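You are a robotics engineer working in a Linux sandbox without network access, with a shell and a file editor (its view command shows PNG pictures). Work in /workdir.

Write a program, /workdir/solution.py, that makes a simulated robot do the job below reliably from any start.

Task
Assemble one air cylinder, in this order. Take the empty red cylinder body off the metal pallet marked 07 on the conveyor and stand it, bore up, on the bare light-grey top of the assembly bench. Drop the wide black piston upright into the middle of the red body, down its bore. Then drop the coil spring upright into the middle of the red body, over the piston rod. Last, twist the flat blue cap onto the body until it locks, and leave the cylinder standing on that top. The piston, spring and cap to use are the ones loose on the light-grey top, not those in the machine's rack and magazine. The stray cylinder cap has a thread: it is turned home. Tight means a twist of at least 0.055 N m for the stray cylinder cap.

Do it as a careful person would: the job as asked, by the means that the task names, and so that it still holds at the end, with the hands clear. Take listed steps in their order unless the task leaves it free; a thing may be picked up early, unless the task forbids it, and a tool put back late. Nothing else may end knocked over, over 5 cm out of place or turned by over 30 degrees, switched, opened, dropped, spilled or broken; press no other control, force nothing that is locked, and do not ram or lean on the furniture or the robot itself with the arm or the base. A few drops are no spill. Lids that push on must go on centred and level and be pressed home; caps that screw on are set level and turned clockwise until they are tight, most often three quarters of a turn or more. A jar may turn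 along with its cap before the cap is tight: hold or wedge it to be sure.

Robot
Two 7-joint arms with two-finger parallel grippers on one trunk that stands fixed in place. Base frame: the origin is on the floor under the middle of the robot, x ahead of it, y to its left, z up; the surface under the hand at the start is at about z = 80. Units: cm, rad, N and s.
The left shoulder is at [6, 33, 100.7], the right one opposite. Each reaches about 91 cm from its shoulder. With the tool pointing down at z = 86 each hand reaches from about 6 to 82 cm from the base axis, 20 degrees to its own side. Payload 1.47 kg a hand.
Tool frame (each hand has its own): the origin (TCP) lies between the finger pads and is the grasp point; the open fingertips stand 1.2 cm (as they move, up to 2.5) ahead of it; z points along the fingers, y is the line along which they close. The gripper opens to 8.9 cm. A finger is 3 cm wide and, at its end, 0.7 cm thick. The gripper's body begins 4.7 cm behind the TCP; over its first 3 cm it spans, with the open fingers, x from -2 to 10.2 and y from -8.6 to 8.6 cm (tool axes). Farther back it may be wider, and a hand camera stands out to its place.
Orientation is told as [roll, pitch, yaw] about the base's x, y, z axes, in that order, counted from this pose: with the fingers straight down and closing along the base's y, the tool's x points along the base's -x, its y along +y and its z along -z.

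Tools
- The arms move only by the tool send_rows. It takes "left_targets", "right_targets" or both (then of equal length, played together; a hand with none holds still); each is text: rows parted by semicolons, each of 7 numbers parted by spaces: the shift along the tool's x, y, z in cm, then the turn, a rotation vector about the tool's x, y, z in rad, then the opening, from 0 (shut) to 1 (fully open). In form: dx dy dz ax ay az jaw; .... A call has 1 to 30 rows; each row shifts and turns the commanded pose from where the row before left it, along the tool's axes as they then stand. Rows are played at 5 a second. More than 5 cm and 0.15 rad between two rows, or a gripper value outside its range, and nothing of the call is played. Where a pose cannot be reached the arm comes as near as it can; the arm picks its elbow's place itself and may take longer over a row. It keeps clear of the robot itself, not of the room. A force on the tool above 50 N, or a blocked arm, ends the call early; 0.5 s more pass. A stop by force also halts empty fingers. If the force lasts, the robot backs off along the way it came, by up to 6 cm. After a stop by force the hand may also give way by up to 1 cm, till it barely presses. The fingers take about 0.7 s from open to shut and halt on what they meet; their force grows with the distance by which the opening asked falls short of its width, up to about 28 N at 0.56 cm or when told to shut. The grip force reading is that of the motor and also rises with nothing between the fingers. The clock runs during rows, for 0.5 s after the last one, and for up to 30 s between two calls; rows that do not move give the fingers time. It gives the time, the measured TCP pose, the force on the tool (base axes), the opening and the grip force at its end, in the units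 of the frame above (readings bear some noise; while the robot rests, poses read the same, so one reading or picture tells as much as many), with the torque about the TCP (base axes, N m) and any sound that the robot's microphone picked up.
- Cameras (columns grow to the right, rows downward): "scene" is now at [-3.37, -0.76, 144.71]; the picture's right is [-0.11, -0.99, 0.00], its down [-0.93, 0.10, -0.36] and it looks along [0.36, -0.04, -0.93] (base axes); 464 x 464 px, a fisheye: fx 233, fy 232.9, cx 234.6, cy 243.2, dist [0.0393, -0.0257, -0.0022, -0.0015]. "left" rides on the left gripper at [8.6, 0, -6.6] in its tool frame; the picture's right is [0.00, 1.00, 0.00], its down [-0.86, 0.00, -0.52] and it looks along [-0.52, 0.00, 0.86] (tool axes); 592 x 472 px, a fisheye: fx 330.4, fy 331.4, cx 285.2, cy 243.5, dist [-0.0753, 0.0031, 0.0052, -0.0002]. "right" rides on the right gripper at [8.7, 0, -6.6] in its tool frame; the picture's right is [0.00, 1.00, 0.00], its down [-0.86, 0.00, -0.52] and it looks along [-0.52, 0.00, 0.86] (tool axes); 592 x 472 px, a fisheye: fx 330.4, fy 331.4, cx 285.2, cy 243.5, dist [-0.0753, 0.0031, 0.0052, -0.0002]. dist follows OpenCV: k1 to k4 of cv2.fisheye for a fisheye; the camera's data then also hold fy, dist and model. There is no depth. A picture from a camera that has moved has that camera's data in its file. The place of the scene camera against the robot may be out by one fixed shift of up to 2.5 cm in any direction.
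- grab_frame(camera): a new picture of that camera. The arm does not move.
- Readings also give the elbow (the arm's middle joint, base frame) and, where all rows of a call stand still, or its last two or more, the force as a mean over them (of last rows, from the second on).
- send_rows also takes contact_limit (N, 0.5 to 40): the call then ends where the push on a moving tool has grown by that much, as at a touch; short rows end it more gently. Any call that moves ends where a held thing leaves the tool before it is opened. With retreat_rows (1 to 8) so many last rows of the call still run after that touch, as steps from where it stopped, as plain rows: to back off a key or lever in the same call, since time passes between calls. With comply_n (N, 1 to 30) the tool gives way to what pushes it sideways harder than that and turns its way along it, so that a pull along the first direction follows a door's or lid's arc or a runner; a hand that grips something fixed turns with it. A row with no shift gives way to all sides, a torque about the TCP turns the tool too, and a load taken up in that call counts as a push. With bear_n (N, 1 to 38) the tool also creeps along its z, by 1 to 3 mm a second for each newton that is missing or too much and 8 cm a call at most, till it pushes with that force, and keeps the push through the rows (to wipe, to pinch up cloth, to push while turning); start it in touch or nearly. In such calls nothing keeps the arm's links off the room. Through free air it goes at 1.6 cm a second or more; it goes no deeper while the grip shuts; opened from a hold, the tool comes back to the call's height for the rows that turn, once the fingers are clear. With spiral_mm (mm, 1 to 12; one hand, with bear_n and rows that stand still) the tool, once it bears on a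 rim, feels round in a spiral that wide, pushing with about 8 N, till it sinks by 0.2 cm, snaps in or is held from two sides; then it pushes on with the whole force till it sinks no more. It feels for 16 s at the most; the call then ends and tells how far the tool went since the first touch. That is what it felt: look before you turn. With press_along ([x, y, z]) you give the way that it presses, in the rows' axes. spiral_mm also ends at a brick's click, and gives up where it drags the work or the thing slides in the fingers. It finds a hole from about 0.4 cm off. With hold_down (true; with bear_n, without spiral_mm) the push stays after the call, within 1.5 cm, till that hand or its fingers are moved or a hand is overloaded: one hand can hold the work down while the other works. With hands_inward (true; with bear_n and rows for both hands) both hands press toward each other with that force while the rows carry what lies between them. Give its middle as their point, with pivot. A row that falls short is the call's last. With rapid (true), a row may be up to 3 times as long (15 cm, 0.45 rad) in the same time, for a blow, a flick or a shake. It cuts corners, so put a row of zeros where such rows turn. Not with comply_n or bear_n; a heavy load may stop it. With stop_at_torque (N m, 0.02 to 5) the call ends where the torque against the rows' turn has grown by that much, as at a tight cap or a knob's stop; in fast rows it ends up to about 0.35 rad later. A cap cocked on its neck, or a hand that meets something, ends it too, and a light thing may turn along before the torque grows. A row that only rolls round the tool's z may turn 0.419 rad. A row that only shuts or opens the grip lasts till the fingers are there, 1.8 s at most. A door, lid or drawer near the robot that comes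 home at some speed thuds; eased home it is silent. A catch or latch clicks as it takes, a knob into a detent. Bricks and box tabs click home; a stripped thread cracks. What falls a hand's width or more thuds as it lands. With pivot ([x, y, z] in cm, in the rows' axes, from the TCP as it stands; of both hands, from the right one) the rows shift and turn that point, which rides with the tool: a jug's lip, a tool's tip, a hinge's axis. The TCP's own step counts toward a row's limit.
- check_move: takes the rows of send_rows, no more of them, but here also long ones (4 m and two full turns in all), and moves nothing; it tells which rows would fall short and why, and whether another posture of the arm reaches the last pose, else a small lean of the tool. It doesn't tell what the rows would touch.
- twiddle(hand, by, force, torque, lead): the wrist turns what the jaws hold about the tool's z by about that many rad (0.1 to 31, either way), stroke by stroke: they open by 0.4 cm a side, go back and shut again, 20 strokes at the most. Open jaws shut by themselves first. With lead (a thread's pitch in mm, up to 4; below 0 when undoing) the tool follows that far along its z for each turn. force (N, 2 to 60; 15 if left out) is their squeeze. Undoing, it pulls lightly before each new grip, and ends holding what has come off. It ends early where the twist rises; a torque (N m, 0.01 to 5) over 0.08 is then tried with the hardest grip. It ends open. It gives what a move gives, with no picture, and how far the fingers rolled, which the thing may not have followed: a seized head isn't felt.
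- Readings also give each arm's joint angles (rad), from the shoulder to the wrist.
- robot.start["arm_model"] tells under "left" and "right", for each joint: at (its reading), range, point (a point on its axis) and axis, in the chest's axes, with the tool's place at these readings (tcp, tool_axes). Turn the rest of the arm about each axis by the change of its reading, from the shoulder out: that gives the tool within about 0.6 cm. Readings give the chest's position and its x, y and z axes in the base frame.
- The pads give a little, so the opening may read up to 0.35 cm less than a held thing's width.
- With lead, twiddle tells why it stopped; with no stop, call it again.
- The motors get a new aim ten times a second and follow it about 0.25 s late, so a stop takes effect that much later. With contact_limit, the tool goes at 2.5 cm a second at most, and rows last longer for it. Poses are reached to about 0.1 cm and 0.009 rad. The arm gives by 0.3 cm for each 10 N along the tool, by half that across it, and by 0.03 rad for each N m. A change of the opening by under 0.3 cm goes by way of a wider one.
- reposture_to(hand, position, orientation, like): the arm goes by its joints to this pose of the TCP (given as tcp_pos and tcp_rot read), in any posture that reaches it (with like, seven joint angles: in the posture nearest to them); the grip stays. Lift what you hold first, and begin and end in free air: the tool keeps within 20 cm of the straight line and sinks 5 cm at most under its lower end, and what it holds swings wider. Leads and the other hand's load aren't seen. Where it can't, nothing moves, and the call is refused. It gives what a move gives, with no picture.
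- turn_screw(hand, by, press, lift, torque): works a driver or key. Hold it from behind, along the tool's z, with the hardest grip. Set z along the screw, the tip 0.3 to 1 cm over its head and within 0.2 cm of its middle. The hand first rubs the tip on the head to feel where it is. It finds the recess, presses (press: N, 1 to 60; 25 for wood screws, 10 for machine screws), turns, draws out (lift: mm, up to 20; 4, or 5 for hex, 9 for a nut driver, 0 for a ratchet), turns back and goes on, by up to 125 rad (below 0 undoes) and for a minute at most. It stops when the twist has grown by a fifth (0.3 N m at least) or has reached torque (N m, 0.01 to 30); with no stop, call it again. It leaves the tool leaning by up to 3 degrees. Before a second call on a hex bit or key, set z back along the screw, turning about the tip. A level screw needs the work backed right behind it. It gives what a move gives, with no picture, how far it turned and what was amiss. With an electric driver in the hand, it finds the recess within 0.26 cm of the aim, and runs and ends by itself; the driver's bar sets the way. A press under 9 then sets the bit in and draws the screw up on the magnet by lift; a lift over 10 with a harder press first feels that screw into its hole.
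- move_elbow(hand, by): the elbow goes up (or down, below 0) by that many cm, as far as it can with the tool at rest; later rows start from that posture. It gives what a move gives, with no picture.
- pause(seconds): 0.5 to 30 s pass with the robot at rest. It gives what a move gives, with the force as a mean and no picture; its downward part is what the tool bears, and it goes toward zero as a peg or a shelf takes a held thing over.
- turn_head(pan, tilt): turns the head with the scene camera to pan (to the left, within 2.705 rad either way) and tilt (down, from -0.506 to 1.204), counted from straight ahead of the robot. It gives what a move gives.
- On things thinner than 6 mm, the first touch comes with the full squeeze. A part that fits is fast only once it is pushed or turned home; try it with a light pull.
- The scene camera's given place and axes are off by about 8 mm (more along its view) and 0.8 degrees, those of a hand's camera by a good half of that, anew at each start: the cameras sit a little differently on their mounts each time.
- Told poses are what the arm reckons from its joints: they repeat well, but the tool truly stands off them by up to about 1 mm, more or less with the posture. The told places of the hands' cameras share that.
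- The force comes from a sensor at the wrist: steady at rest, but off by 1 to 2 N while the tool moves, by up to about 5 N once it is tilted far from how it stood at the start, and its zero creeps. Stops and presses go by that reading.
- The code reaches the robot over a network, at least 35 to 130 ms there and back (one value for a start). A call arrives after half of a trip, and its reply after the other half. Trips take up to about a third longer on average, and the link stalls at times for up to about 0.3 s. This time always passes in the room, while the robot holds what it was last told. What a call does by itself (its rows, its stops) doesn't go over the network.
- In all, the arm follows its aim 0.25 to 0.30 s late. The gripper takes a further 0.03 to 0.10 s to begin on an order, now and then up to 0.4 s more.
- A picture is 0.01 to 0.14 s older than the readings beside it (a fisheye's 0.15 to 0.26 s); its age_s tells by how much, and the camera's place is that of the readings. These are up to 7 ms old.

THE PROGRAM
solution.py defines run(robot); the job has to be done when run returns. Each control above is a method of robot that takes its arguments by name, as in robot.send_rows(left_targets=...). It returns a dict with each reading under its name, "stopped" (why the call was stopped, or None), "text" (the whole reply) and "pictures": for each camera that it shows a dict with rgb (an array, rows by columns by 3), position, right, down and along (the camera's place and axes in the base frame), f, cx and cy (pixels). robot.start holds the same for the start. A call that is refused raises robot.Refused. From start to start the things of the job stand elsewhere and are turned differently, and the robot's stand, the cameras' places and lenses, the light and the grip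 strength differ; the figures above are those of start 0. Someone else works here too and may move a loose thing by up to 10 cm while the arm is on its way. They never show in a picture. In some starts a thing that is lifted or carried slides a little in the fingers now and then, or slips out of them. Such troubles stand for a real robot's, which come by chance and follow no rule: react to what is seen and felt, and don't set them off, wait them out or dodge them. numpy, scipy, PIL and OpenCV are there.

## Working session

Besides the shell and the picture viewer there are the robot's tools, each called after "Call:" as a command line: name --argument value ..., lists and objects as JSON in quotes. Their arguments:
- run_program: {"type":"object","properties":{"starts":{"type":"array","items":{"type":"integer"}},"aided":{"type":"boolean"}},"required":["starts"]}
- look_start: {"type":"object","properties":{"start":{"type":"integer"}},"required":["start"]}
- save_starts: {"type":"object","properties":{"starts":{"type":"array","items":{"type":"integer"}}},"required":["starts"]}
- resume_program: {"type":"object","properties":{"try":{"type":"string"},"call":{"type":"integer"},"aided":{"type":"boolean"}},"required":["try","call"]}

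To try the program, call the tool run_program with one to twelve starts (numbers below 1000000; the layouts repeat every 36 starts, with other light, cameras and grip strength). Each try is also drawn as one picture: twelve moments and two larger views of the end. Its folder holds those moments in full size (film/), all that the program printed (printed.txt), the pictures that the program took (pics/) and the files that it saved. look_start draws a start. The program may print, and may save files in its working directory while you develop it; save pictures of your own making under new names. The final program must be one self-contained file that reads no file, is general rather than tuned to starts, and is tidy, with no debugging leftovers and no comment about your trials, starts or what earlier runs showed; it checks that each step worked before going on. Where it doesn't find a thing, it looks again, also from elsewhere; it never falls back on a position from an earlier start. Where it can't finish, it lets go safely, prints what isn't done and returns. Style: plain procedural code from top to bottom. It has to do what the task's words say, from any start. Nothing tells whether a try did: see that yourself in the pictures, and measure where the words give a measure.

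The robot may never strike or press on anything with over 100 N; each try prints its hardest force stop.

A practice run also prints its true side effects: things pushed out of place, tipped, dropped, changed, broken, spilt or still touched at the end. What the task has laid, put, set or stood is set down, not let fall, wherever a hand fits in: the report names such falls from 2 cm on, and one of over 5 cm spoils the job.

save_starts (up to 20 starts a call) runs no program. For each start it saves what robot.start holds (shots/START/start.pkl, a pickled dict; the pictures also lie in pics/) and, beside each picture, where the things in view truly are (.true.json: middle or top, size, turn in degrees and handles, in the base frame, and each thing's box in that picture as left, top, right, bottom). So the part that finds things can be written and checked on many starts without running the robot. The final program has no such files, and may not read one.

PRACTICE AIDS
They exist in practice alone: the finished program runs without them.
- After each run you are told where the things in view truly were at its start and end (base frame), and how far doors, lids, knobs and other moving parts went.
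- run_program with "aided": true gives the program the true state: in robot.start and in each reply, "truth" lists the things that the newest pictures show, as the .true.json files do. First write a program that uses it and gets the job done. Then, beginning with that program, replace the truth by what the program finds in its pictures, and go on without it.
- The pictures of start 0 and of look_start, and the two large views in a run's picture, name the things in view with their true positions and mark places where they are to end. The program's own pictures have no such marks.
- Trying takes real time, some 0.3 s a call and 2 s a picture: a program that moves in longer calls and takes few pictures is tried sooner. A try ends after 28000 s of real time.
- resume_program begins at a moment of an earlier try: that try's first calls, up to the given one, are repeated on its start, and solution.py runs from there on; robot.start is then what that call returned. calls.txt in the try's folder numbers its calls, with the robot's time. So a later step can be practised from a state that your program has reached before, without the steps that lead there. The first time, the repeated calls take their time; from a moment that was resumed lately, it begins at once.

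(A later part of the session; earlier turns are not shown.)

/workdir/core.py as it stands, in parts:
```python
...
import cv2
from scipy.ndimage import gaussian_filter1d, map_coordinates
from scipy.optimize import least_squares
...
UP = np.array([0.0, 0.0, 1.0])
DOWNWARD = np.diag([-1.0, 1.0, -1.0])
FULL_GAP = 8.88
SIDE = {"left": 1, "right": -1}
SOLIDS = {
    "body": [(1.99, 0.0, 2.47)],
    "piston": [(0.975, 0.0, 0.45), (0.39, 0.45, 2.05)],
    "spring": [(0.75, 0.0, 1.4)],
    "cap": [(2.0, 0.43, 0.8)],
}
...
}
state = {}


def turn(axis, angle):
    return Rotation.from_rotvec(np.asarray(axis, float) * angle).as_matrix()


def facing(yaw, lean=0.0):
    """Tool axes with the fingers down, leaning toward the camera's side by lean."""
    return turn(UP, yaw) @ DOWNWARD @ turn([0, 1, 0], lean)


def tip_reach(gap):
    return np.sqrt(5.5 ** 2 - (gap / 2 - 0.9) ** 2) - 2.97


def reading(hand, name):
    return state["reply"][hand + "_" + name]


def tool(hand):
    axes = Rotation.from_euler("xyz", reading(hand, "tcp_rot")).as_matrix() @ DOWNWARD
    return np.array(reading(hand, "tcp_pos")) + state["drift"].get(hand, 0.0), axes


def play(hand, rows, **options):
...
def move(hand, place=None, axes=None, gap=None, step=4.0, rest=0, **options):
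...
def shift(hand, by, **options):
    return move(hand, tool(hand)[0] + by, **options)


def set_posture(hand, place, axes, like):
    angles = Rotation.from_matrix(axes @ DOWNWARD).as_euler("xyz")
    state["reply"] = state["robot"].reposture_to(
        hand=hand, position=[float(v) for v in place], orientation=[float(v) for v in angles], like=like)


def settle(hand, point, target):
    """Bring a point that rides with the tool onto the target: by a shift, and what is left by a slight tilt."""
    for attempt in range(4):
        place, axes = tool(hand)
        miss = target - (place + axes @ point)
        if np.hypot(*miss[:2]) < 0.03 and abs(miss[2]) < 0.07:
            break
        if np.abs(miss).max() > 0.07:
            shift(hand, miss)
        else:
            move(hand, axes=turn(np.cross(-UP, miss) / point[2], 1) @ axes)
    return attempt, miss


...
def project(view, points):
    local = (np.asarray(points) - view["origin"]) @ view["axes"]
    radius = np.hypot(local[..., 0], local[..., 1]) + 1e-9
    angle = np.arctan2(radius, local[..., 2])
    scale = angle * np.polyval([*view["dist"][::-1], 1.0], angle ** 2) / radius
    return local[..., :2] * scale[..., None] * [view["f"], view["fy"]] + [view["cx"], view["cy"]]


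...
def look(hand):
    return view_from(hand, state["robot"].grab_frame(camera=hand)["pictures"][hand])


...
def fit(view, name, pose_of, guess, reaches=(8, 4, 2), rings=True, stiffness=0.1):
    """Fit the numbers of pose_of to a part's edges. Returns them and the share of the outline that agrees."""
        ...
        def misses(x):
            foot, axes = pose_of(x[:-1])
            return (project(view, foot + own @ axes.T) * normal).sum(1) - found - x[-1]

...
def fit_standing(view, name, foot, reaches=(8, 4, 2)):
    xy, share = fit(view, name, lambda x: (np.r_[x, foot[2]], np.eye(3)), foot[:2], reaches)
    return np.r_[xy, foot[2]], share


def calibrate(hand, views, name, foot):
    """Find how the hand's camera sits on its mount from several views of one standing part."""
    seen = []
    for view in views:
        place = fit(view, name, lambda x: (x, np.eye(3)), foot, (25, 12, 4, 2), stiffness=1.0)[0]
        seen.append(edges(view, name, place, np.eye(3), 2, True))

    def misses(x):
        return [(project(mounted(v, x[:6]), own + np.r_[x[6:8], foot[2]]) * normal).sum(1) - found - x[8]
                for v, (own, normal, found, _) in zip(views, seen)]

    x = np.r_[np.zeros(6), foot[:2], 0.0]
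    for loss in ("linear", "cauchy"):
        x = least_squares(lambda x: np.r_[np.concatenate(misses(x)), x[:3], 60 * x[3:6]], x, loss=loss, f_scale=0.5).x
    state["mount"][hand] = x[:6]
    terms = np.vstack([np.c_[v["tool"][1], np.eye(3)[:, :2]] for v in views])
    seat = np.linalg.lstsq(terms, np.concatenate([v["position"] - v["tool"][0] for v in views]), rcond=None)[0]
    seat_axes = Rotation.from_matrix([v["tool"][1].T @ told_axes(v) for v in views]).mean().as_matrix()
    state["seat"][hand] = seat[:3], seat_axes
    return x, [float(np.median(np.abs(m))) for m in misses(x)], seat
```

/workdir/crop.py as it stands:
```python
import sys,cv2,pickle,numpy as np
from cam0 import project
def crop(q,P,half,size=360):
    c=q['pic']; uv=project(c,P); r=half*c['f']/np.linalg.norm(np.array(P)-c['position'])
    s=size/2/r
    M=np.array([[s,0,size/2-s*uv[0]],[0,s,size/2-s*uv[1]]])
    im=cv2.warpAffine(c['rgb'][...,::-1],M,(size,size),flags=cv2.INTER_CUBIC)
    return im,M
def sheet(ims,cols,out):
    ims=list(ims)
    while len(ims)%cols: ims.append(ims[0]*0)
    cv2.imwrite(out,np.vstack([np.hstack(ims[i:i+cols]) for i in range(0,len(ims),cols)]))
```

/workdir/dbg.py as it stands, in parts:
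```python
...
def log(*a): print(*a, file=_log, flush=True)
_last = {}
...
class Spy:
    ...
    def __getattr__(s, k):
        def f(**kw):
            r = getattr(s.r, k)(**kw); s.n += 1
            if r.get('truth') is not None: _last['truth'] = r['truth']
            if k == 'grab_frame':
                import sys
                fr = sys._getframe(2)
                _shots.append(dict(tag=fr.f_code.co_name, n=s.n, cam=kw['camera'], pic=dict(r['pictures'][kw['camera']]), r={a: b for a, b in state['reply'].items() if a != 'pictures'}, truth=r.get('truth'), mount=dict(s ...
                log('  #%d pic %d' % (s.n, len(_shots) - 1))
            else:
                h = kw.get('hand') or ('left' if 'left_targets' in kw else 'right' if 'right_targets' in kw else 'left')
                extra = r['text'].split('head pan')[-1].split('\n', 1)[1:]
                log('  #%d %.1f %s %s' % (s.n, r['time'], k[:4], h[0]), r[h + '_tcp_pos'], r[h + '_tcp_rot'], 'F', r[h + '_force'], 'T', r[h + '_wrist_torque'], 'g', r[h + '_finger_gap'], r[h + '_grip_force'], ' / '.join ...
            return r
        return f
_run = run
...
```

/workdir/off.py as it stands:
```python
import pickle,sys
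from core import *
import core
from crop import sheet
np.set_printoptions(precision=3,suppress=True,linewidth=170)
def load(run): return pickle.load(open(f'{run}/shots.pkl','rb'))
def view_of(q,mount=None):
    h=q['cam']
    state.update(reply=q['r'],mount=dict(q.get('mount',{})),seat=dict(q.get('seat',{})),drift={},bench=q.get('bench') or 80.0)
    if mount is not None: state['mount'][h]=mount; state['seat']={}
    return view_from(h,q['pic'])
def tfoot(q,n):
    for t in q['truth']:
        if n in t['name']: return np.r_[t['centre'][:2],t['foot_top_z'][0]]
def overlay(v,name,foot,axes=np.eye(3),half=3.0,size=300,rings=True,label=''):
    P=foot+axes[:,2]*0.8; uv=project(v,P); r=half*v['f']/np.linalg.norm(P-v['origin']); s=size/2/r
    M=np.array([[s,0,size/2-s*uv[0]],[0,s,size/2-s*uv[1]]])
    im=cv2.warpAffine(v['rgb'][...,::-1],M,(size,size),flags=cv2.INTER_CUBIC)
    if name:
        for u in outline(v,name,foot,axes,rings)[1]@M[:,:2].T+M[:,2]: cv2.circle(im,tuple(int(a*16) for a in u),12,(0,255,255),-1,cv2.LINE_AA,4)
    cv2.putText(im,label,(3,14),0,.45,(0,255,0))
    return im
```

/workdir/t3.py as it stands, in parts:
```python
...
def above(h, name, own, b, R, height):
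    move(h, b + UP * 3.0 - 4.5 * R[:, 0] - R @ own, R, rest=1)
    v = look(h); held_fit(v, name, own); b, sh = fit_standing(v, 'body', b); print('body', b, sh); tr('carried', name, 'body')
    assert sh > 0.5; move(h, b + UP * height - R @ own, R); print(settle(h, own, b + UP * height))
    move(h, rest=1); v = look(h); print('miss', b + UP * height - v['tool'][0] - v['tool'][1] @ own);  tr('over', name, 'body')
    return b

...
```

View /workdir/v/a.png

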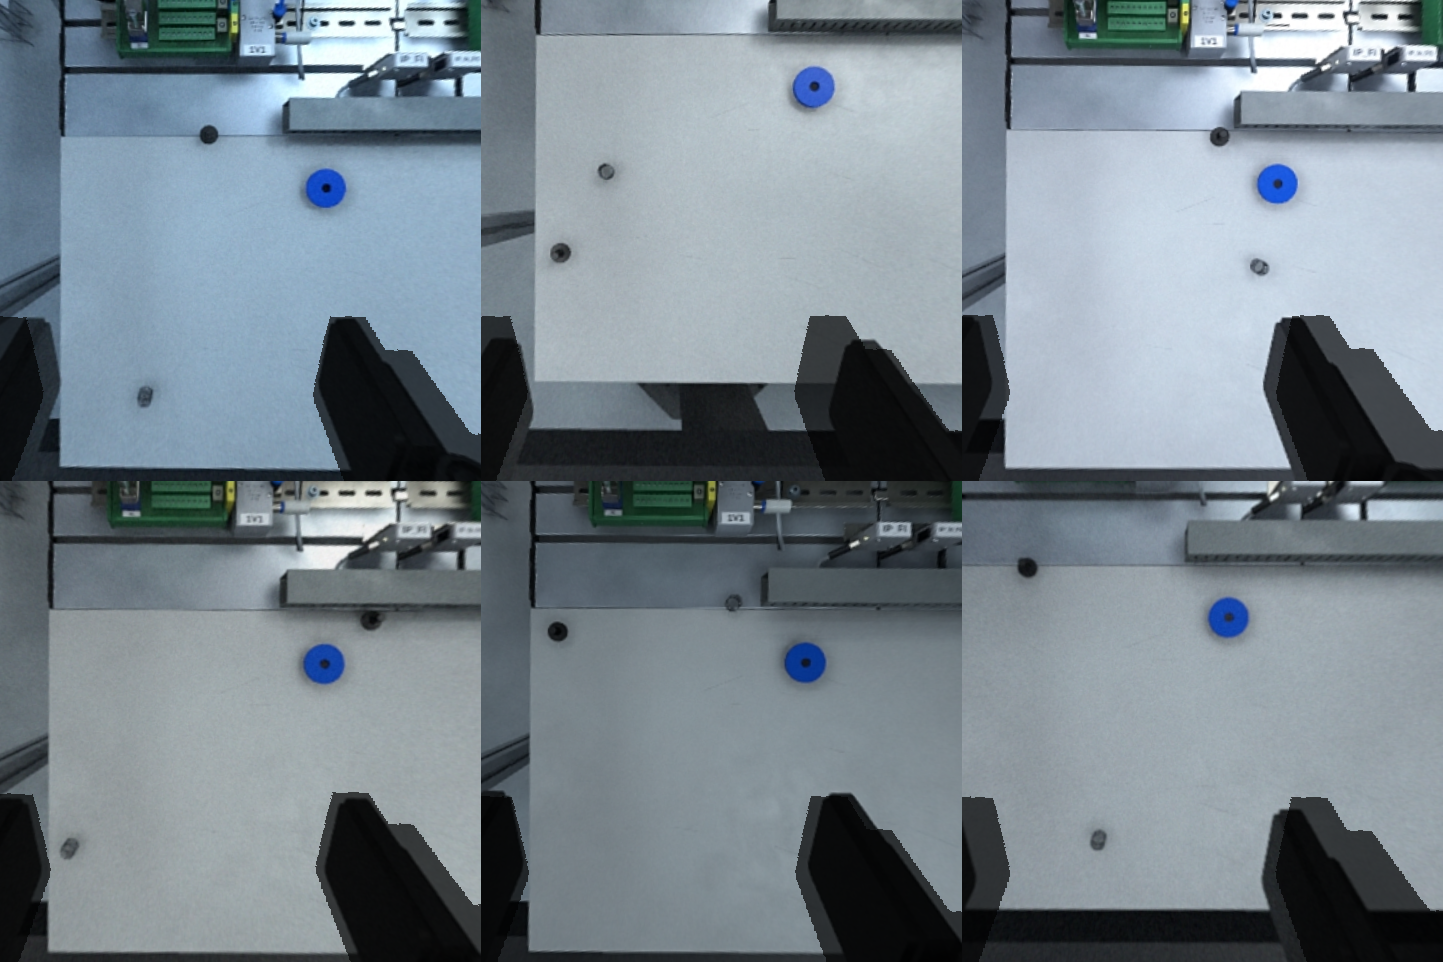

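View /workdir/v/b.png

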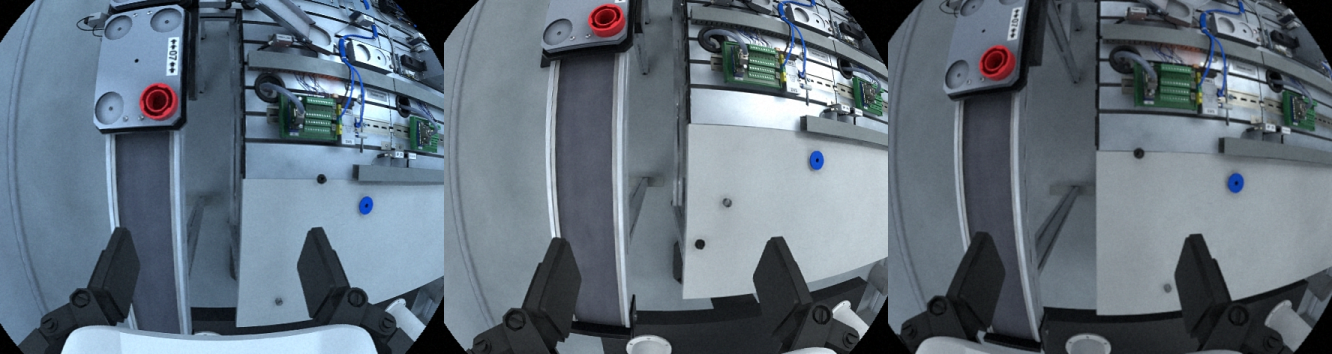

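```bash
cd /workdir && cat > find.py <<'EOF'


def plan_view(view, centre, half):
    """The picture laid out on a level plane through the centre: colours, mask of what is seen, places."""
    span = np.arange(-half, half + CELL / 2, CELL)
    places = centre + np.stack(np.broadcast_arrays(span[:, None], span[None], 0.0), -1)
    pixels = project(view, places).astype(np.float32)
    colours = cv2.remap(view["rgb"].astype(np.float32) + 4, pixels, None, cv2.INTER_LINEAR, None, cv2.BORDER_REPLICATE)
    seen = cv2.remap(view["free"].astype(np.uint8), pixels, None, cv2.INTER_NEAREST) > 0
    return colours / np.median(view["rgb"][view["free"]] + 4.0, axis=0), seen, places


def disc(radius):
    size = 2 * int(round(radius / CELL)) + 1
    return cv2.getStructuringElement(cv2.MORPH_ELLIPSE, (size, size))


def roughness(colours):
    return gaussian_gradient_magnitude(np.log(colours.mean(2)), 1.5) / CELL


def learn_top(view):
    """Widen the known outline of the bench top by the largest plain patch in a view from above."""
    colours, seen, places = plan_view(view, np.r_[view["origin"][:2], state["bench"]], 28)
    plain = cv2.morphologyEx((seen & (roughness(colours) < 0.1)).astype(np.uint8), cv2.MORPH_OPEN, disc(1.0))
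    patches = label(plain)[0]
    patch = patches == 1 + np.argmax(np.bincount(patches.ravel(), minlength=2)[1:])
    points = places[patch, :2].astype(np.float32)
    state["top"] = cv2.convexHull(np.vstack([points, state["top"]]))[:, 0]
    return patch, places


def inside_top(place):
    return cv2.pointPolygonTest(state["top"], (float(place[0]), float(place[1])), True)


def coloured_blobs(view, name, centre, half):
    """Middles and widths of the red or blue blobs on a level plane, largest first."""
    colours, seen, places = plan_view(view, centre, half)
    red, green, blue = np.moveaxis(colours, 2, 0)
    mask = red > 1.7 * np.maximum(green, blue) if name == "body" else (blue > 2 * red) & (blue > 1.3 * green)
    mask = cv2.morphologyEx((mask & seen).astype(np.uint8), cv2.MORPH_CLOSE, disc(0.2))
    blobs = []
    for contour in cv2.findContours(mask, cv2.RETR_EXTERNAL, cv2.CHAIN_APPROX_NONE)[0]:
        (column, row), sides, _ = cv2.minAreaRect(contour)
        area = cv2.contourArea(contour)
        if min(sides) * CELL > 1.2 and area > 0.55 * sides[0] * sides[1] and max(sides) < 2.2 * min(sides):
            blobs.append((area, places[0, 0] + CELL * np.array([row, column, 0]), (min(sides) + 1) * CELL))
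    return [blob[1:] for blob in sorted(blobs, key=lambda blob: -blob[0])]


def dark_spots(view, centre, half):
    """Places and depths of the small spots that are darker than what lies round them, deepest first."""
    colours, seen, places = plan_view(view, centre, half)
    grey = colours.mean(2)
    middle, smooth = cv2.GaussianBlur(grey, (0, 0), 0.35 / CELL), cv2.GaussianBlur(grey, (0, 0), 0.15 / CELL)
    angles = np.linspace(0, 2 * np.pi, 16, endpoint=False)
    steps = np.round(1.6 / CELL * np.c_[np.cos(angles), np.sin(angles)]).astype(int)
    ring = np.array([np.roll(smooth, step, (0, 1)) for step in steps])
    around = np.minimum(np.maximum(ring[:8], ring[8:]).min(0), np.sort(ring, 0)[5])
    depth = (1 - middle / around) * cv2.erode(seen.astype(np.uint8), disc(1.0), borderValue=0)
    tint = cv2.dilate(cv2.GaussianBlur(np.ptp(colours, axis=2) / (grey + 0.3), (0, 0), 0.3 / CELL), disc(0.8))
    peaks = (depth == cv2.dilate(depth, disc(1.2))) & (depth > 0.08) & (tint < 0.4)
    return sorted(zip(places[peaks], depth[peaks]), key=lambda spot: -spot[1])


def sighted(view, name, centre, half):
    """Rough places of what may be the named part on the bench top, likeliest first."""
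    centre = np.r_[centre[:2], state["bench"] + HEIGHT[name] / 2]
    if name in ("body", "cap"):
        places = [place for place, width in coloured_blobs(view, name, centre, half) if 2.2 < width < 5.5]
    else:
        places = [place for place, depth in dark_spots(view, centre, half) if (depth > 0.5) == (name == "piston")]
    return [np.r_[place[:2], state["bench"]] for place in places if inside_top(place) > -2.0]
EOF
python3 - <<'EOF'
s=open('/workdir/core.py').read()
s=s.replace("from scipy.ndimage import gaussian_filter1d, map_coordinates","from scipy.ndimage import gaussian_filter1d, gaussian_gradient_magnitude, label, map_coordinates")
s=s.replace('FULL_GAP = 8.88\n','FULL_GAP = 8.88\nCELL = 0.1\nHEIGHT = {"body": 2.47, "piston": 1.0, "spring": 1.4, "cap": 0.8}\n')
open('/workdir/core.py','w').write(s)
EOF
cat > det1.py <<'EOF'
from off import *
exec(open('find.py').read())
import time
ims=[]
for s in (3,4,5,6,10,14,15,18,23,24,26,35):
    S=load(f'runs/014_start{s}'); state['top']=np.zeros((0,2),np.float32)
    T={n:next(tfoot(q,n) for q in S if tfoot(q,n) is not None) for n in SOLIDS}
    v=view_of(S[0]); out=[]
    for p,w in coloured_blobs(v,'body',np.r_[v['origin'][:2],97],25):
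        P=v['origin']+(p-v['origin'])*4/w; out.append(P-T['body']-[0,0,2.2])
    print(s,'body',out)
    for i in (1,2,3):
        v=view_of(S[i]); patch,places=learn_top(v); t0=time.time()
        o=''
        for p,d in dark_spots(v,np.r_[v['origin'][:2],80.6],26):
            if inside_top(p)>-2:
                n=min(T,key=lambda n:np.linalg.norm((T[n]-p)[:2])); e=np.linalg.norm((T[n]-p)[:2])
                o+=f' {n if e<1.5 else "FALSE%s"%p[:2].round()}:{d:.2f}'+(f'({e:.1f})' if e<1.5 else '')
        print('   ',i,'top x %.0f..%.1f y %.0f..%.1f'%(*np.sort(state['top'][:,0])[[0,-1]],*np.sort(state['top'][:,1])[[0,-1]]),o,'cap',[round(float(np.linalg.norm(c-T['cap'])),1) for c in sighted(v,'cap',v['origin'],26)])
print(time.time()-t0)
EOF
python3 det1.py
```

```text
3 body [array([-0.64 , -0.076,  0.938])]
    1 top x 19..53.2 y -16..25.4  piston:0.70(0.3) spring:0.47(0.5) FALSE[40. 26.]:0.39 FALSE[55.  2.]:0.35 FALSE[34. -1.]:0.15 FALSE[24. 25.]:0.10 FALSE[54. -2.]:0.09 FALSE[53. -9.]:0.08 cap [0.7]
    2 top x 19..53.4 y -30..25.4  piston:0.73(0.1) FALSE[ 43. -14.]:0.10 FALSE[53. -0.]:0.08 cap [0.6]
    3 top x 19..53.4 y -42..25.4  FALSE[54.  2.]:0.38 FALSE[ 53. -10.]:0.11 FALSE[ 29. -26.]:0.10 FALSE[54. -5.]:0.08 FALSE[53. -3.]:0.08 cap [0.5]
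4 body [array([-0.43 , -0.926, -0.168])]
    1 top x 20..53.1 y -16..23.8  piston:0.69(0.7) FALSE[24. 25.]:0.47 FALSE[22. 25.]:0.47 spring:0.46(0.9) FALSE[54.  2.]:0.42 FALSE[40. 25.]:0.37 FALSE[55. 24.]:0.31 cap [0.4]
    2 top x 20..53.5 y -30..23.8  piston:0.71(1.2) FALSE[44. 11.]:0.29 FALSE[55. 23.]:0.27 FALSE[40. 23.]:0.18 FALSE[53. -1.]:0.15 FALSE[ 54. -12.]:0.09 FALSE[54. -3.]:0.09 FALSE[54. -9.]:0.09 FALSE[54. -7.]:0.08 cap [0.5]
    3 top x 20..53.5 y -42..23.8  FALSE[53.  8.]:0.74 FALSE[54. -0.]:0.42 FALSE[30. -1.]:0.28 FALSE[ 53. -11.]:0.10 FALSE[ 53. -26.]:0.09 FALSE[19. -4.]:0.08 cap [1.1]
5 body [array([-1.045, -1.065,  1.082])]
    1 top x 29..63.4 y -16..24.5  piston:0.68(0.8) FALSE[45. 26.]:0.51 FALSE[28. 13.]:0.48 FALSE[28.  3.]:0.47 FALSE[64.  1.]:0.47 FALSE[65. 24.]:0.40 spring:0.39(0.6) FALSE[28. 10.]:0.25 FALSE[64. -5.]:0.20 FALSE[28.  5.]:0.16 FALSE[63.  3.]:0.12 FALSE[64. 11.]:0.08 cap [1.0]
    2 top x 29..63.4 y -30..24.5  piston:0.71(0.6) spring:0.42(0.7) FALSE[64.  1.]:0.38 FALSE[64. -7.]:0.11 FALSE[ 64. -17.]:0.10 FALSE[ 64. -11.]:0.08 cap [0.7]
    3 top x 29..63.5 y -42..24.5  FALSE[65.  1.]:0.47 FALSE[28. -4.]:0.38 FALSE[ 28. -16.]:0.35 FALSE[65. -2.]:0.23 FALSE[65. -6.]:0.21 FALSE[ 28. -12.]:0.20 FALSE[ 64. -11.]:0.12 FALSE[27. -8.]:0.11 FALSE[ 27. -14.]:0.09 FALSE[ 28. -37.]:0.09 cap [0.6]
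6 body [array([-0.905,  0.057,  0.609])]
    1 top x 24..58.1 y -16..25.3  piston:0.72(0.5) FALSE[59.  2.]:0.42 FALSE[42. 26.]:0.39 spring:0.37(0.6) FALSE[60. 25.]:0.31 FALSE[59. -9.]:0.11 FALSE[59. -6.]:0.10 cap [0.5]
    2 top x 24..58.2 y -30..25.3  piston:0.71(0.4) spring:0.39(0.5) FALSE[59.  1.]:0.19 cap [0.5]
    3 top x 24..58.2 y -42..25.3  FALSE[59.  2.]:0.45 FALSE[ 58. -28.]:0.20 FALSE[ 58. -31.]:0.15 FALSE[ 58. -21.]:0.14 FALSE[ 59. -13.]:0.11 FALSE[ 58. -10.]:0.11 FALSE[59. -1.]:0.11 FALSE[ 59. -15.]:0.11 FALSE[59. -5.]:0.10 cap [0.5]
10 body [array([-0.274, -0.856,  0.479])]
    1 top x 25..58.8 y -16..29.6  FALSE[36. 26.]:0.46 spring:0.44(0.3) FALSE[59.  6.]:0.38 FALSE[ 59. -13.]:0.37 FALSE[42. 31.]:0.34 FALSE[60. 30.]:0.31 FALSE[59. -4.]:0.23 FALSE[59.  3.]:0.21 FALSE[59.  0.]:0.11 cap [0.2]
    2 top x 25..59.0 y -30..29.6  FALSE[59.  6.]:0.16 FALSE[60.  2.]:0.09 cap [0.4]
    3 top x 25..59.0 y -42..29.6  FALSE[ 59. -39.]:0.44 FALSE[60.  6.]:0.37 FALSE[ 59. -17.]:0.16 FALSE[ 59. -34.]:0.14 FALSE[ 59. -21.]:0.12 FALSE[ 59. -31.]:0.09 FALSE[ 60. -11.]:0.09 FALSE[ 60. -14.]:0.09 FALSE[ 59. -27.]:0.09 FALSE[59. -2.]:0.09 FALSE[59. -5.]:0.08 cap [0.4]
14 body [array([-0.092,  0.19 ,  0.368])]
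    1 top x 20..53.7 y -16..25.5  piston:0.68(1.0) spring:0.43(0.7) FALSE[41. 26.]:0.34 FALSE[35. -1.]:0.16 FALSE[54. -8.]:0.11 cap [0.7]
    2 top x 20..54.0 y -30..25.5  piston:0.73(0.5) spring:0.43(0.7) FALSE[ 54. -27.]:0.22 FALSE[ 44. -15.]:0.21 cap [0.8]
    3 top x 20..54.0 y -42..25.5  piston:0.75(0.3) spring:0.42(0.5) FALSE[55.  2.]:0.38 FALSE[ 54. -27.]:0.20 FALSE[ 30. -27.]:0.20 FALSE[54. -0.]:0.16 FALSE[ 54. -31.]:0.15 FALSE[ 18. -26.]:0.12 FALSE[ 54. -10.]:0.09 FALSE[ 54. -14.]:0.08 cap [0.6]
15 body [array([-0.193, -0.391,  1.314])]
    1 top x 20..53.9 y -16..25.0  piston:0.73(0.5) FALSE[55.  2.]:0.46 spring:0.41(0.4) FALSE[40. 26.]:0.36 FALSE[24. 25.]:0.11 cap [0.3]
    2 top x 20..53.9 y -30..25.0  piston:0.71(0.6) cap [0.2]
    3 top x 20..54.0 y -42..25.0  piston:0.68(0.4) FALSE[55.  2.]:0.36 FALSE[ 54. -23.]:0.12 FALSE[ 54. -20.]:0.10 FALSE[ 54. -29.]:0.10 FALSE[ 54. -32.]:0.09 cap [0.4]
18 body [array([ 0.226, -0.477,  0.849])]
    1 top x 20..54.0 y -16..25.1  piston:0.81(0.5) FALSE[41. 26.]:0.36 spring:0.35(0.7) FALSE[24. 25.]:0.15 FALSE[54. -1.]:0.14 FALSE[54. -6.]:0.12 cap [0.4]
    2 top x 20..54.2 y -30..25.2  piston:0.77(0.7) spring:0.34(0.6) cap [0.4]
    3 top x 20..54.2 y -42..25.2  FALSE[55.  1.]:0.34 spring:0.34(0.6) FALSE[ 54. -20.]:0.14 FALSE[ 54. -17.]:0.12 FALSE[ 54. -22.]:0.12 FALSE[ 54. -10.]:0.11 FALSE[ 54. -14.]:0.09 FALSE[ 54. -12.]:0.08 FALSE[54. -8.]:0.08 cap [0.5]
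23 body [array([-0.568,  0.18 ,  1.541])]
    1 top x 19..53.3 y -16..25.8  piston:0.76(0.8) FALSE[55.  2.]:0.42 FALSE[55. 26.]:0.37 FALSE[40. 27.]:0.35 spring:0.34(0.7) cap [0.5]
    2 top x 19..53.5 y -30..26.1  spring:0.43(0.8) FALSE[53.  0.]:0.11 cap [0.8]
    3 top x 19..53.5 y -42..26.1  FALSE[54.  2.]:0.39 FALSE[53. -9.]:0.14 FALSE[ 17. -27.]:0.10 FALSE[ 53. -20.]:0.09 cap [0.8]
24 body [array([ 0.172, -0.432,  1.941])]
    1 top x 20..54.3 y -16..25.3  piston:0.73(0.5) spring:0.44(0.5) FALSE[56.  2.]:0.42 FALSE[40. 26.]:0.34 FALSE[54. -5.]:0.08 cap [0.5]
    2 top x 20..54.3 y -30..25.3  piston:0.74(0.8) FALSE[54. -0.]:0.09 FALSE[45. 16.]:0.08 cap [0.6]
    3 top x 20..54.3 y -42..25.3  FALSE[55.  2.]:0.39 FALSE[ 54. -28.]:0.12 FALSE[ 54. -23.]:0.09 FALSE[31.  5.]:0.09 FALSE[ 54. -10.]:0.08 cap [0.9]
26 body [array([-0.75 , -0.016,  0.85 ])]
    1 top x 24..58.3 y -16..30.6  piston:0.75(0.7) spring:0.42(0.9) FALSE[41. 32.]:0.39 FALSE[60. 31.]:0.37 FALSE[59.  7.]:0.36 FALSE[59. -4.]:0.18 FALSE[34. -1.]:0.14 FALSE[23.  7.]:0.10 FALSE[59.  2.]:0.09 FALSE[23.  9.]:0.09 FALSE[23. 25.]:0.08 cap [0.7]
    2 top x 24..58.4 y -30..30.6  piston:0.68(0.1) FALSE[ 43. -15.]:0.18 FALSE[59.  6.]:0.14 FALSE[43. 18.]:0.08 cap [0.8]
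    3 top x 24..58.4 y -42..30.6  FALSE[ 59. -39.]:0.42 FALSE[59.  7.]:0.34 FALSE[ 59. -23.]:0.20 FALSE[ 29. -27.]:0.18 FALSE[ 59. -28.]:0.17 FALSE[ 58. -21.]:0.17 FALSE[ 59. -13.]:0.15 FALSE[ 59. -10.]:0.14 FALSE[ 58. -18.]:0.13 FALSE[59. -5.]:0.13 FALSE[59.  0.]:0.10 FALSE[29.  6.]:0.09 FALSE[ 22. -11.]:0.09 FALSE[ 59. -30.]:0.08 cap [0.7]
35 body [array([-0.091, -0.045,  1.22 ])]
    1 top x 19..53.9 y -16..25.5  piston:0.74(0.3) FALSE[56. 25.]:0.44 spring:0.42(0.4) FALSE[40. 26.]:0.37 FALSE[39. 27.]:0.33 FALSE[54. -1.]:0.12 FALSE[24. 25.]:0.09 cap [0.4]
    2 top x 19..53.9 y -30..26.0  piston:0.79(0.4) spring:0.49(0.6) FALSE[43. 18.]:0.12 cap [0.3]
    3 top x 19..53.9 y -42..26.0  piston:0.75(0.3) spring:0.45(0.7) FALSE[55.  1.]:0.33 FALSE[ 54. -10.]:0.12 FALSE[ 55. -21.]:0.11 FALSE[54. -2.]:0.11 FALSE[ 54. -23.]:0.11 FALSE[ 54. -28.]:0.10 FALSE[ 55. -16.]:0.10 FALSE[ 17. -28.]:0.10 FALSE[ 54. -20.]:0.10 FALSE[29.  5.]:0.09 FALSE[ 54. -36.]:0.09 FALSE[54. -7.]:0.08 cap [0.6]
0.2379133701324463
```

```bash
cd /workdir && python3 - <<'EOF'
s=open('find.py').read()
s=s.replace('''    return sorted(zip(places[peaks], depth[peaks]), key=lambda spot: -spot[1])''','''    ring = np.sort(ring[:, peaks], 0)
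    alone = (ring[1] - middle[peaks]) / (ring[12] - middle[peaks])
    return sorted(zip(places[peaks], depth[peaks], alone), key=lambda spot: -spot[2])''').replace("depth > 0.08","depth > 0.18")
open('find.py','w').write(s)
EOF
cat > det1.py <<'EOF'
from off import *
exec(open('find.py').read())
R={'piston':[],'spring':[],'F':[]}
for s in (3,4,5,6,10,14,15,18,23,24,26,35):
    S=load(f'runs/014_start{s}'); state['top']=np.zeros((0,2),np.float32)
    T={n:next(tfoot(q,n) for q in S if tfoot(q,n) is not None) for n in SOLIDS}
    for i in (1,2,3):
        v=view_of(S[i]); patch,places=learn_top(v)
        for p,d,a in dark_spots(v,np.r_[v['origin'][:2],80.6],26):
            if inside_top(p)>-2:
                n=min(T,key=lambda n:np.linalg.norm((T[n]-p)[:2])); e=np.linalg.norm((T[n]-p)[:2])
                R[n if e<2 else 'F'].append((round(float(a),2),round(float(d),2),round(inside_top(p),1),s))
print(sorted(R['piston'])[:8]);print(sorted(R['spring'])[:8]);print(sorted(R['F'])[::-1][:14])
EOF
python3 det1.py
```

```text
[(-0.45, 0.46, 2.9, 10), (0.17, 0.68, 0.2, 15), (0.33, 0.73, -1.1, 15), (0.38, 0.75, 0.3, 14), (0.48, 0.68, 0.2, 14), (0.49, 0.71, -0.4, 15), (0.52, 0.68, -0.2, 26), (0.6, 0.71, 2.4, 5)]
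[(0.5, 0.34, -1.1, 18), (0.52, 0.34, -0.9, 18), (0.52, 0.35, -1.4, 18), (0.72, 0.45, 14.5, 35), (0.73, 0.39, 6.0, 6), (0.79, 0.41, 1.9, 15), (0.79, 0.42, 6.9, 5), (0.79, 0.42, 14.3, 35)]
[(0.69, 0.37, -2.0, 26), (0.68, 0.74, 0.3, 4), (0.64, 0.44, -2.0, 35), (0.53, 0.4, -1.9, 5), (0.52, 0.27, -1.6, 4), (0.5, 0.37, -1.9, 23), (0.48, 0.31, -1.8, 10), (0.44, 0.31, -1.8, 4), (0.44, 0.31, -1.9, 6), (0.32, 0.22, -1.9, 14), (0.31, 0.36, -1.2, 26), (0.29, 0.46, -2.0, 15), (0.19, 0.36, -1.0, 15), (0.19, 0.33, -1.1, 35)]
```

```bash
cd /workdir && python3 - <<'EOF'
s=open('find.py').read()
a=s.index('def sighted')
s=s[:a]+'''def sighted(view, name, centre, half):
    """Scores and rough places of what may be the named part on the bench top, likeliest first."""
    centre = np.r_[centre[:2], state["bench"] + HEIGHT[name] / 2]
    if name in ("body", "cap"):
        spots = [(1.0, place) for place, width in coloured_blobs(view, name, centre, half) if 2.2 < width < 5.6]
    else:
        spots = [(alone + 0.2 * min(inside_top(place), 0), place) for place, depth, alone in dark_spots(view, centre, half)
                 if (depth > 0.57) == (name == "piston")]
    spots = [(score, np.r_[place[:2], state["bench"]]) for score, place in spots if inside_top(place) > -2.5]
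    return sorted(spots, key=lambda spot: -spot[0])


def free_spot(view):
    """A place on the bare top that is in easy reach and far from everything else."""
    colours, seen, places = plan_view(view, np.array([40.0, 8.0, state["bench"]]), 20)
    plain = (seen & (roughness(colours) < 0.15)).astype(np.uint8)
    room = cv2.distanceTransform(plain, cv2.DIST_L2, 5) * CELL
    merit = np.minimum(room, 7.0) - 0.2 * np.linalg.norm(places[..., :2] - [40, 8], axis=2)
    best = np.unravel_index(np.argmax(merit), merit.shape)
    need(room[best] > 3.5 and inside_top(places[best]) > 4, "no free place on the bench top")
    return places[best]


def clear_grip(view, hand, name, foot):
    """Heading and offset along the fingers' width that keep the open hand clear of the part's neighbours."""
    colours, seen, places = plan_view(view, foot, 6)
    near = (places - foot)[..., :2]
    clutter = (roughness(colours) > 0.5) & seen & (np.linalg.norm(near, axis=2) > SOLIDS[name][0][0] + 0.45)
    choices = []
    for yaw in np.arange(0, 2.7, 0.2):
        axes = facing(SIDE[hand] * yaw)
        along, across = (near[clutter] @ axes[:2, :2]).T
        overhang = max(0.0, -inside_top(foot + 10 * axes[:, 0]) - 1) * (yaw > 1.6)
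        for rank, offset in enumerate(GRIP[name]["offsets"]):
            beside = np.maximum(np.abs(along + offset) - 1.5, 0)
            beyond = np.maximum(np.abs(np.abs(across) - GRIP[name]["open"] / 2 - 0.7) - 0.7, 0)
            crowding = np.maximum(0.8 - np.hypot(beside, beyond), 0).sum() * CELL ** 2
            choices.append((10 * crowding + overhang + 0.3 * rank + 0.2 * abs(yaw - 1.2), yaw, offset))
    return min(choices)[1:]
'''
open('find.py','w').write(s)
s=open('core.py').read()
s=s.replace('state = {}\n','''GRIP = {
    "body": {"width": 4.0, "open": 5.6, "tips": 0.9, "offsets": (0.0,)},
    "piston": {"width": 0.77, "open": 2.6, "tips": 1.25, "offsets": (0.7, 0.0, -0.8)},
    "spring": {"width": 1.48, "open": 2.4, "tips": 0.7, "offsets": (0.7, 0.0, -0.8)},
    "cap": {"width": 4.0, "open": 5.0, "tips": 0.47, "offsets": (0.0,)},
}
state = {}


def need(condition, otherwise):
    if not condition:
        raise RuntimeError(otherwise)
''')
s=s.replace("    return attempt, miss\n","")
s=s.replace("""    return x, [float(np.median(np.abs(m))) for m in misses(x)], seat
""","""    return max(np.median(np.abs(m)) for m in misses(x))
""")
open('core.py','w').write(s)
EOF
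cat > main.py <<'EOF'


def heading(hand):
    across = tool(hand)[1][:, 1]
    return (SIDE[hand] * np.arctan2(-across[0], across[1]) + 0.6) % (2 * np.pi) - 0.6


def go(hand, place, yaw, lean=0.0, **options):
    """Go to a pose, rolling the way that the wrist allows, and check that the hand got there."""
    if abs(yaw - heading(hand)) > 2.5:
        go(hand, (tool(hand)[0] + place) / 2, (yaw + heading(hand)) / 2, lean)
    stopped = move(hand, place, facing(SIDE[hand] * yaw, lean), **options)
    need(not stopped, stopped)
    need(np.linalg.norm(tool(hand)[0] - place) < 1.0, "the arm fell short")


def rise(hand, height):
    place = tool(hand)[0]
    if place[2] < state["bench"] + height - 0.5:
        move(hand, np.r_[place[:2], state["bench"] + height], step=2.0)


def touch(hand, depth, limit=3.0):
    stopped = shift(hand, -UP * depth, step=0.12, contact_limit=limit)
    need(not stopped or "left the tool" not in stopped, stopped)
    return bool(stopped)


def tip_height(hand):
    return tool(hand)[0][2] - tip_reach(reading(hand, "finger_gap"))


def holds(hand, name):
    return state["jaw"][hand] == 0 and abs(reading(hand, "finger_gap") - GRIP[name]["width"]) < 0.3


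def use_hand(hand):
    """Bring one hand over the bench in an easy posture and the other out of the way."""
    other = "right" if hand == "left" else "left"
    if state["hand"]:
        rise(state["hand"], 24)
    if state["hand"] != hand:
        set_posture(other, [30, 38 * SIDE[other], 115], facing(1.57 * SIDE[other]), [0, -0.3, 0, 1.4, 0, 1.6, -1.5])
    set_posture(hand, [42, 12 * SIDE[hand], 110], facing(np.pi, 0.4), [0.5, 0, 0, 1.8, 0, 1.3, 0.5])
    state["hand"] = hand


def look_from(place, height, lean=0.0):
    """Look with the camera straight over a place and the hand on the robot's side of it."""
    hand = state["hand"]
    target = place + UP * height - facing(np.pi, lean) @ CAMERA
    rise(hand, min(target[2] - state["bench"], 7))
    go(hand, target, np.pi, lean, rest=2)
    return look(hand)


def survey(name):
    spots = []
    for x, y in ((46, 12), (38, -6), (56, 0), (34, 20), (46, -16)):
        view = look_from(np.array([x, y, state["bench"]]), 34, 0.4)
        learn_top(view)
        spots += sighted(view, name, view["origin"], 26)
        if any(score > 0.6 or (name == "piston" and score > 0.2) for score, _ in spots):
            break
    return [place for score, place in sorted(spots, key=lambda spot: -spot[0]) if score > 0][:4]


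def inspect(name, place):
    """Look closely at a place. Gives the foot of the part that stands there, or None, and the view."""
    view = look_from(place, 16)
    for score, rough in sighted(view, name, place, 8)[:2]:
        foot, share = fit_standing(view, name, rough)
        log('inspect', name, score, foot, share)
        if share > 0.6:
            return foot, view
    return None, view


def locate(name, expected=None):
    for place in ([] if expected is None else [expected]):
        foot, view = inspect(name, place)
        if foot is not None:
            return foot, view
    for place in survey(name):
        foot, view = inspect(name, place)
        if foot is not None:
            return foot, view
    raise RuntimeError("the %s is not to be seen on the bench top" % name)


def tune_camera(hand, name, place):
    views = []
    for yaw, back, height in ((2.9, 0, 11), (2.0, 3, 8), (1.4, 7, 7), (0.7, 4, 7), (0.1, 0, 6.5)):
        axes = facing(SIDE[hand] * yaw)
        move(hand, place + UP * height - back * axes[:, 0], axes, gap=FULL_GAP, rest=2)
        views.append(look(hand))
    miss = calibrate(hand, views, name, place)
    log('calibrated', miss, state['mount'][hand])
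    if miss > 0.5:
        del state["mount"][hand], state["seat"][hand]
    need(miss <= 0.5, "the views of the %s do not agree" % name)


def prepare():
    """Feel the height of the bench top and find how the left camera sits."""
    use_hand("left")
    view = look_from(np.array([46, 12, state["bench"]]), 34, 0.4)
    learn_top(view)
    state["spare"] = free_spot(view)
    places = survey("cap") if not sighted(view, "cap", view["origin"], 26) else [sighted(view, "cap", view["origin"], 26)[0][1]]
    need(places, "the cap is not to be seen")
    go("left", state["spare"] + UP * 7, 2.4, gap=4.0)
    go("left", state["spare"] + UP * 3.5, 2.4, contact_limit=4)
    need(touch("left", 2.5), "the bench top is not where it should be")
    state["bench"] = tip_height("left")
    rise("left", 8)
    view = look_from(np.r_[places[0][:2], state["bench"]], 18)
    spots = sighted(view, "cap", places[0], 12)
    need(spots, "the cap has gone")
    tune_camera("left", "cap", spots[0][1])


def body_seen(view):
    """Foot of the red body from its size in a view from above."""
    plane = view["origin"] - UP * 20
    for place, width in coloured_blobs(view, "body", plane, 22):
        top = view["origin"] + (place - view["origin"]) * 4.0 / width
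        if top[2] > state["bench"] + 8:
            foot, share = fit(view, "body", lambda x: (x, np.eye(3)), top - UP * 2.3, (6, 4, 2), stiffness=0.3)
            log('body seen', top, foot, share)
            if share > 0.5:
                return foot
    return None


def take_from_pallet():
    hand = "left"
    rise(hand, 20)
    go(hand, np.array([50, 20, state["bench"] + 30]), np.pi, 0.4, gap=6.0)
    for x, y in ((65, 36), (52, 36), (74, 40)):
        foot = body_seen(look_from(np.array([x, y, state["bench"]]), 42, 0.4))
        if foot is not None:
            break
    else:
        return None
    foot = body_seen(look_from(foot, 16.5, 0.26))
    need(foot is not None, "the body has gone from the pallet")
    axes = facing(np.pi, 0.26)
    grasp = foot + UP * 1.15 - axes[:, 2] * tip_reach(4.0)
    go(hand, grasp + UP * 3.5, np.pi, 0.26)
    stopped = move(hand, grasp, axes, contact_limit=4)
    need(tool(hand)[0][2] < grasp[2] + 0.5, "the fingers met something over the pallet")
    move(hand, gap=0)
    need(holds(hand, "body"), "the body was missed")
    place, axes = tool(hand)
    state["held"] = "body", axes.T @ (foot - place)
    go(hand, place + UP * 2.0, np.pi, 0.26, step=1.0)
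    go(hand, np.array([48, 16, place[2] + 2.0]), np.pi, 0.26)
    return np.pi, 0.26


def pick(name, foot, view):
    """Grip a part that stands on the bench and lift it over the body's height."""
    hand, grip = state["hand"], GRIP[name]
    yaw, offset = clear_grip(view, hand, name, foot)
    log('grip', yaw, offset)
    aside = -offset * facing(SIDE[hand] * yaw)[:, 0]
    go(hand, foot + aside + UP * 6.5, yaw, gap=grip["open"] + 1.5, rest=1)
    foot, share = fit_standing(look(hand), name, foot)
    log('over', name, foot, share)
    need(share > 0.5, "the %s has been moved" % name)
    go(hand, foot + aside + UP * 6.0, yaw, gap=grip["open"])
    go(hand, foot + aside + UP * (tip_reach(grip["open"]) + 0.4), yaw, contact_limit=3)
    touch(hand, 0.8)
    need(abs(tip_height(hand) - foot[2]) < 0.3, "the fingers did not reach the bench")
    log('floor', tip_height(hand) - foot[2])
    foot[2] = tip_height(hand)
    go(hand, foot + aside + UP * (grip["tips"] + tip_reach(grip["width"])), yaw, rest=1)
    foot, share = fit_standing(look(hand), name, foot, (4, 2))
    log('around', name, foot, share)
    move(hand, gap=0)
    need(holds(hand, name), "the %s was missed" % name)
    view = look(hand)
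    foot, share = fit_standing(view, name, foot, (3, 2))
    log('shut', name, foot, share)
    place, axes = view["tool"]
    state["held"], state["spare"] = (name, axes.T @ (foot - place)), foot
    go(hand, place + UP * 3.1, yaw, step=1.0)
    return yaw, 0.0


def carry(foot, yaw, lean=0.0, **options):
    hand, (name, own) = state["hand"], state["held"]
    go(hand, foot - facing(SIDE[hand] * yaw, lean) @ own, yaw, lean, **options)
    need(holds(hand, name), "the %s slipped out of the fingers" % name)


def release(name):
    hand = state["hand"]
    state["held"] = None
    move(hand, gap=GRIP[name]["width"] + 1.0)
    shift(hand, UP * 2.0, step=1.0)


def set_down(spot):
    hand, (name, own) = state["hand"], state["held"]
    place, axes = tool(hand)
    move(hand, np.r_[spot[:2], (place + axes @ own)[2]] - axes @ own)
    move(hand, spot + UP * 1.0 - axes @ own, contact_limit=4)
    need(touch(hand, 2.0), "the %s did not meet the bench" % name)
    need(holds(hand, name), "the %s slipped out of the fingers" % name)
    release(name)


def stand_body():
    pose = take_from_pallet() if state["body"] is None else None
    state["body"] = state["spare"]
    if pose is None:
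        pose = pick("body", *locate("body"))
    carry(np.array([34, 8, state["bench"] + 4.5]), *pose, rest=1)
    state["body"] = state["spare"] = free_spot(look(state["hand"]))
    set_down(state["body"])
    state["body"] = locate("body", state["body"])[0]


def held_fit(view):
    name, own = state["held"]
    place, axes = view['tool']
    def pose_of(x):
        return place + axes @ x[:3], axes @ turn([0, 1, 0], x[3]) @ DOWNWARD
    x, share = fit(view, name, pose_of, np.r_[own, 0], (8, 4, 2))
    log('held', name, 'd', x[:3] - own, 'tilt', round(x[3], 3), 'share', round(share, 2))


def hover(yaw, height):
    """Carry the held part beside the body, find the body anew and bring the part straight over its bore."""
    hand, (name, own) = state["hand"], state["held"]
    carry(state["body"] + UP * 3.1 - 4.8 * facing(SIDE[hand] * yaw)[:, 0], yaw, rest=1)
    view = look(hand)
    held_fit(view)
    foot, share = fit_standing(view, "body", state["body"])
    log('body', foot, share)
    need(share > 0.6, "the body has been moved")
    state["body"] = foot
    carry(foot + UP * 3.0, yaw)
    carry(foot + UP * height, yaw)
    settle(hand, own, foot + UP * height)


def held_height():
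    place, axes = tool(state["hand"])
    return (place + axes @ state["held"][1])[2] - state["bench"]


def drop_in(name):
    pick(name, *locate(name))
    hand = state["hand"]
    hover(1.2, 2.65)
    touch(hand, GRIP[name]["tips"] + 0.5, 2.0)
    log('depth', held_height())
    need(holds(hand, name), "the %s slipped out of the fingers" % name)
    need(held_height() < 2.1, "the %s did not enter the bore" % name)
    release(name)
    state["body"] = locate("body", state["body"])[0]


def twist(hand, rows, force, **options):
    jaw = state["jaw"][hand]
    return play(hand, [[0, 0, 0, 0, 0, angle, jaw] for angle in rows], bear_n=force, **options)


def close_body():
    pick("cap", *locate("cap"))
    hand, own = state["hand"], state["held"][1]
    hover(1.65 + 0.75 * SIDE[hand], 2.85)
    touch(hand, 0.8)
    log('depth', held_height())
    twist(hand, [0] * 4, 8)
    log('depth', held_height())
    need(held_height() < 2.27, "the cap did not take")
    twist(hand, [0.1] * 9, 8, pivot=[float(own[0]), 0, 0])
    look(hand)
    shift(hand, UP * 1.2, step=0.5, rest=1)
    look(hand)
    touch(hand, 1.6)
    place, axes = tool(hand)
    state["body"] = np.r_[(place + axes @ own)[:2], state["bench"]]
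    release("cap")


def tighten():
    hand = state["hand"]
    view = look_from(state["body"], 18)
    foot, share = fit_standing(view, "cap", state["body"] + UP * 2.1)
    log('cap on', foot, share)
    need(share > 0.6, "the cap is not on the body")
    go(hand, foot + UP * 4.3, 1.65 + 0.75 * SIDE[hand], gap=1.4)
    need(touch(hand, 1.5), "the cap was not felt")
    log('top', tip_height(hand) - state['bench'])
    need(abs(tip_height(hand) - state["bench"] - 2.9) < 0.18, "the cap does not sit on the body")
    twist(hand, [0] * 8 + [0.03] * 4, 24)
    stopped = twist(hand, [0] * 4 + [0.03] * 25, 24, stop_at_torque=0.08)
    need(stopped and "torque" in stopped, "the cap's twist stayed low")
    rise(hand, 10)
    look_from(state["body"], 18)


def let_go():
    """Set down what the hand still holds, open it and lift it clear."""
    hand = state["hand"]
    move(hand)
    if state["held"] and holds(hand, state["held"][0]):
        if held_height() < 3:
            shift(hand, UP * (3.1 - held_height()), step=1.0)
        try:
            set_down(state["spare"])
        except RuntimeError:
            move(hand)
    state["held"] = None
    rise(hand, 8)
    move(hand, gap=FULL_GAP)


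def persist(step, *arguments):
    for attempt in range(4):
        try:
            step(*arguments)
            return True
        except (RuntimeError, state["robot"].Refused) as trouble:
            print("%s: %s" % (step.__name__, trouble))
            log('TROUBLE', trouble)
            let_go()
    return False


def run(robot):
    state.update(robot=robot, reply=robot.start, jaw={"left": 1.0, "right": 1.0}, mount={}, seat={}, drift={},
                 bench=80.0, top=np.zeros((0, 2), np.float32), hand=None, held=None, body=None)
    done = (persist(prepare) and persist(stand_body) and persist(drop_in, "piston") and persist(drop_in, "spring")
            and persist(close_body) and persist(tighten))
    print("done" if done else "NOT DONE")
    rise(state["hand"], 20)
EOF
sed -i 's/^CELL = 0.1$/CELL = 0.1\nCAMERA = np.array([8.6, 0.0, -6.6])/' core.py
python3 - <<'EOF'
s=open('/workdir/dbg.py').read()
s=s.replace("""[:260].replace(""","""[:260].replace('the commanded pose is now the measured one', '').replace(""")
s=s.replace("            return r\n","""                held = state.get('held')
                for t in r.get('truth') or []:
                    n = t['name'].split()[-1]
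                    if n in SOLIDS and 'centre' in t:
                        now = (t['centre'], t.get('tilt', 0))
                        if held and held[0] == n:
                            A = Rotation.from_euler('xyz', r[h + '_tcp_rot']).as_matrix() @ DOWNWARD
                            log('      in hand', n, (A.T @ (np.array(t['centre']) - r[h + '_tcp_pos'])).round(2), 'tilt', t.get('tilt', 0), t['centre'])
                        elif n in _last and (np.abs(np.array(now[0]) - _last[n][0]).max() > 0.15 or abs(now[1] - _last[n][1]) > 3):
                            log('      CHANGED', n, _last[n], now)
                        _last[n] = now
            return r
""")
s=s.replace("fr = sys._getframe(2)","fr = sys._getframe(2)\n                if fr.f_code.co_name == 'look_from': fr = fr.f_back")
s=s.replace("bench=state.get('bench')))","bench=state.get('bench'), held=state.get('held'), top=state.get('top'), body=state.get('body')))")
s=s.replace("log('  #%d pic %d' % (s.n, len(_shots) - 1))","log('  #%d pic %d %s' % (s.n, len(_shots) - 1, fr.f_code.co_name))")
open('/workdir/dbg.py','w').write(s)
EOF
cat > build.sh <<'EOF'
cat core.py find.py main.py dbg.py > solution.py && python3 -m pyflakes solution.py 2>/dev/null; python3 -m py_compile solution.py
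EOF
sh build.sh
```

```text
(no output)
```

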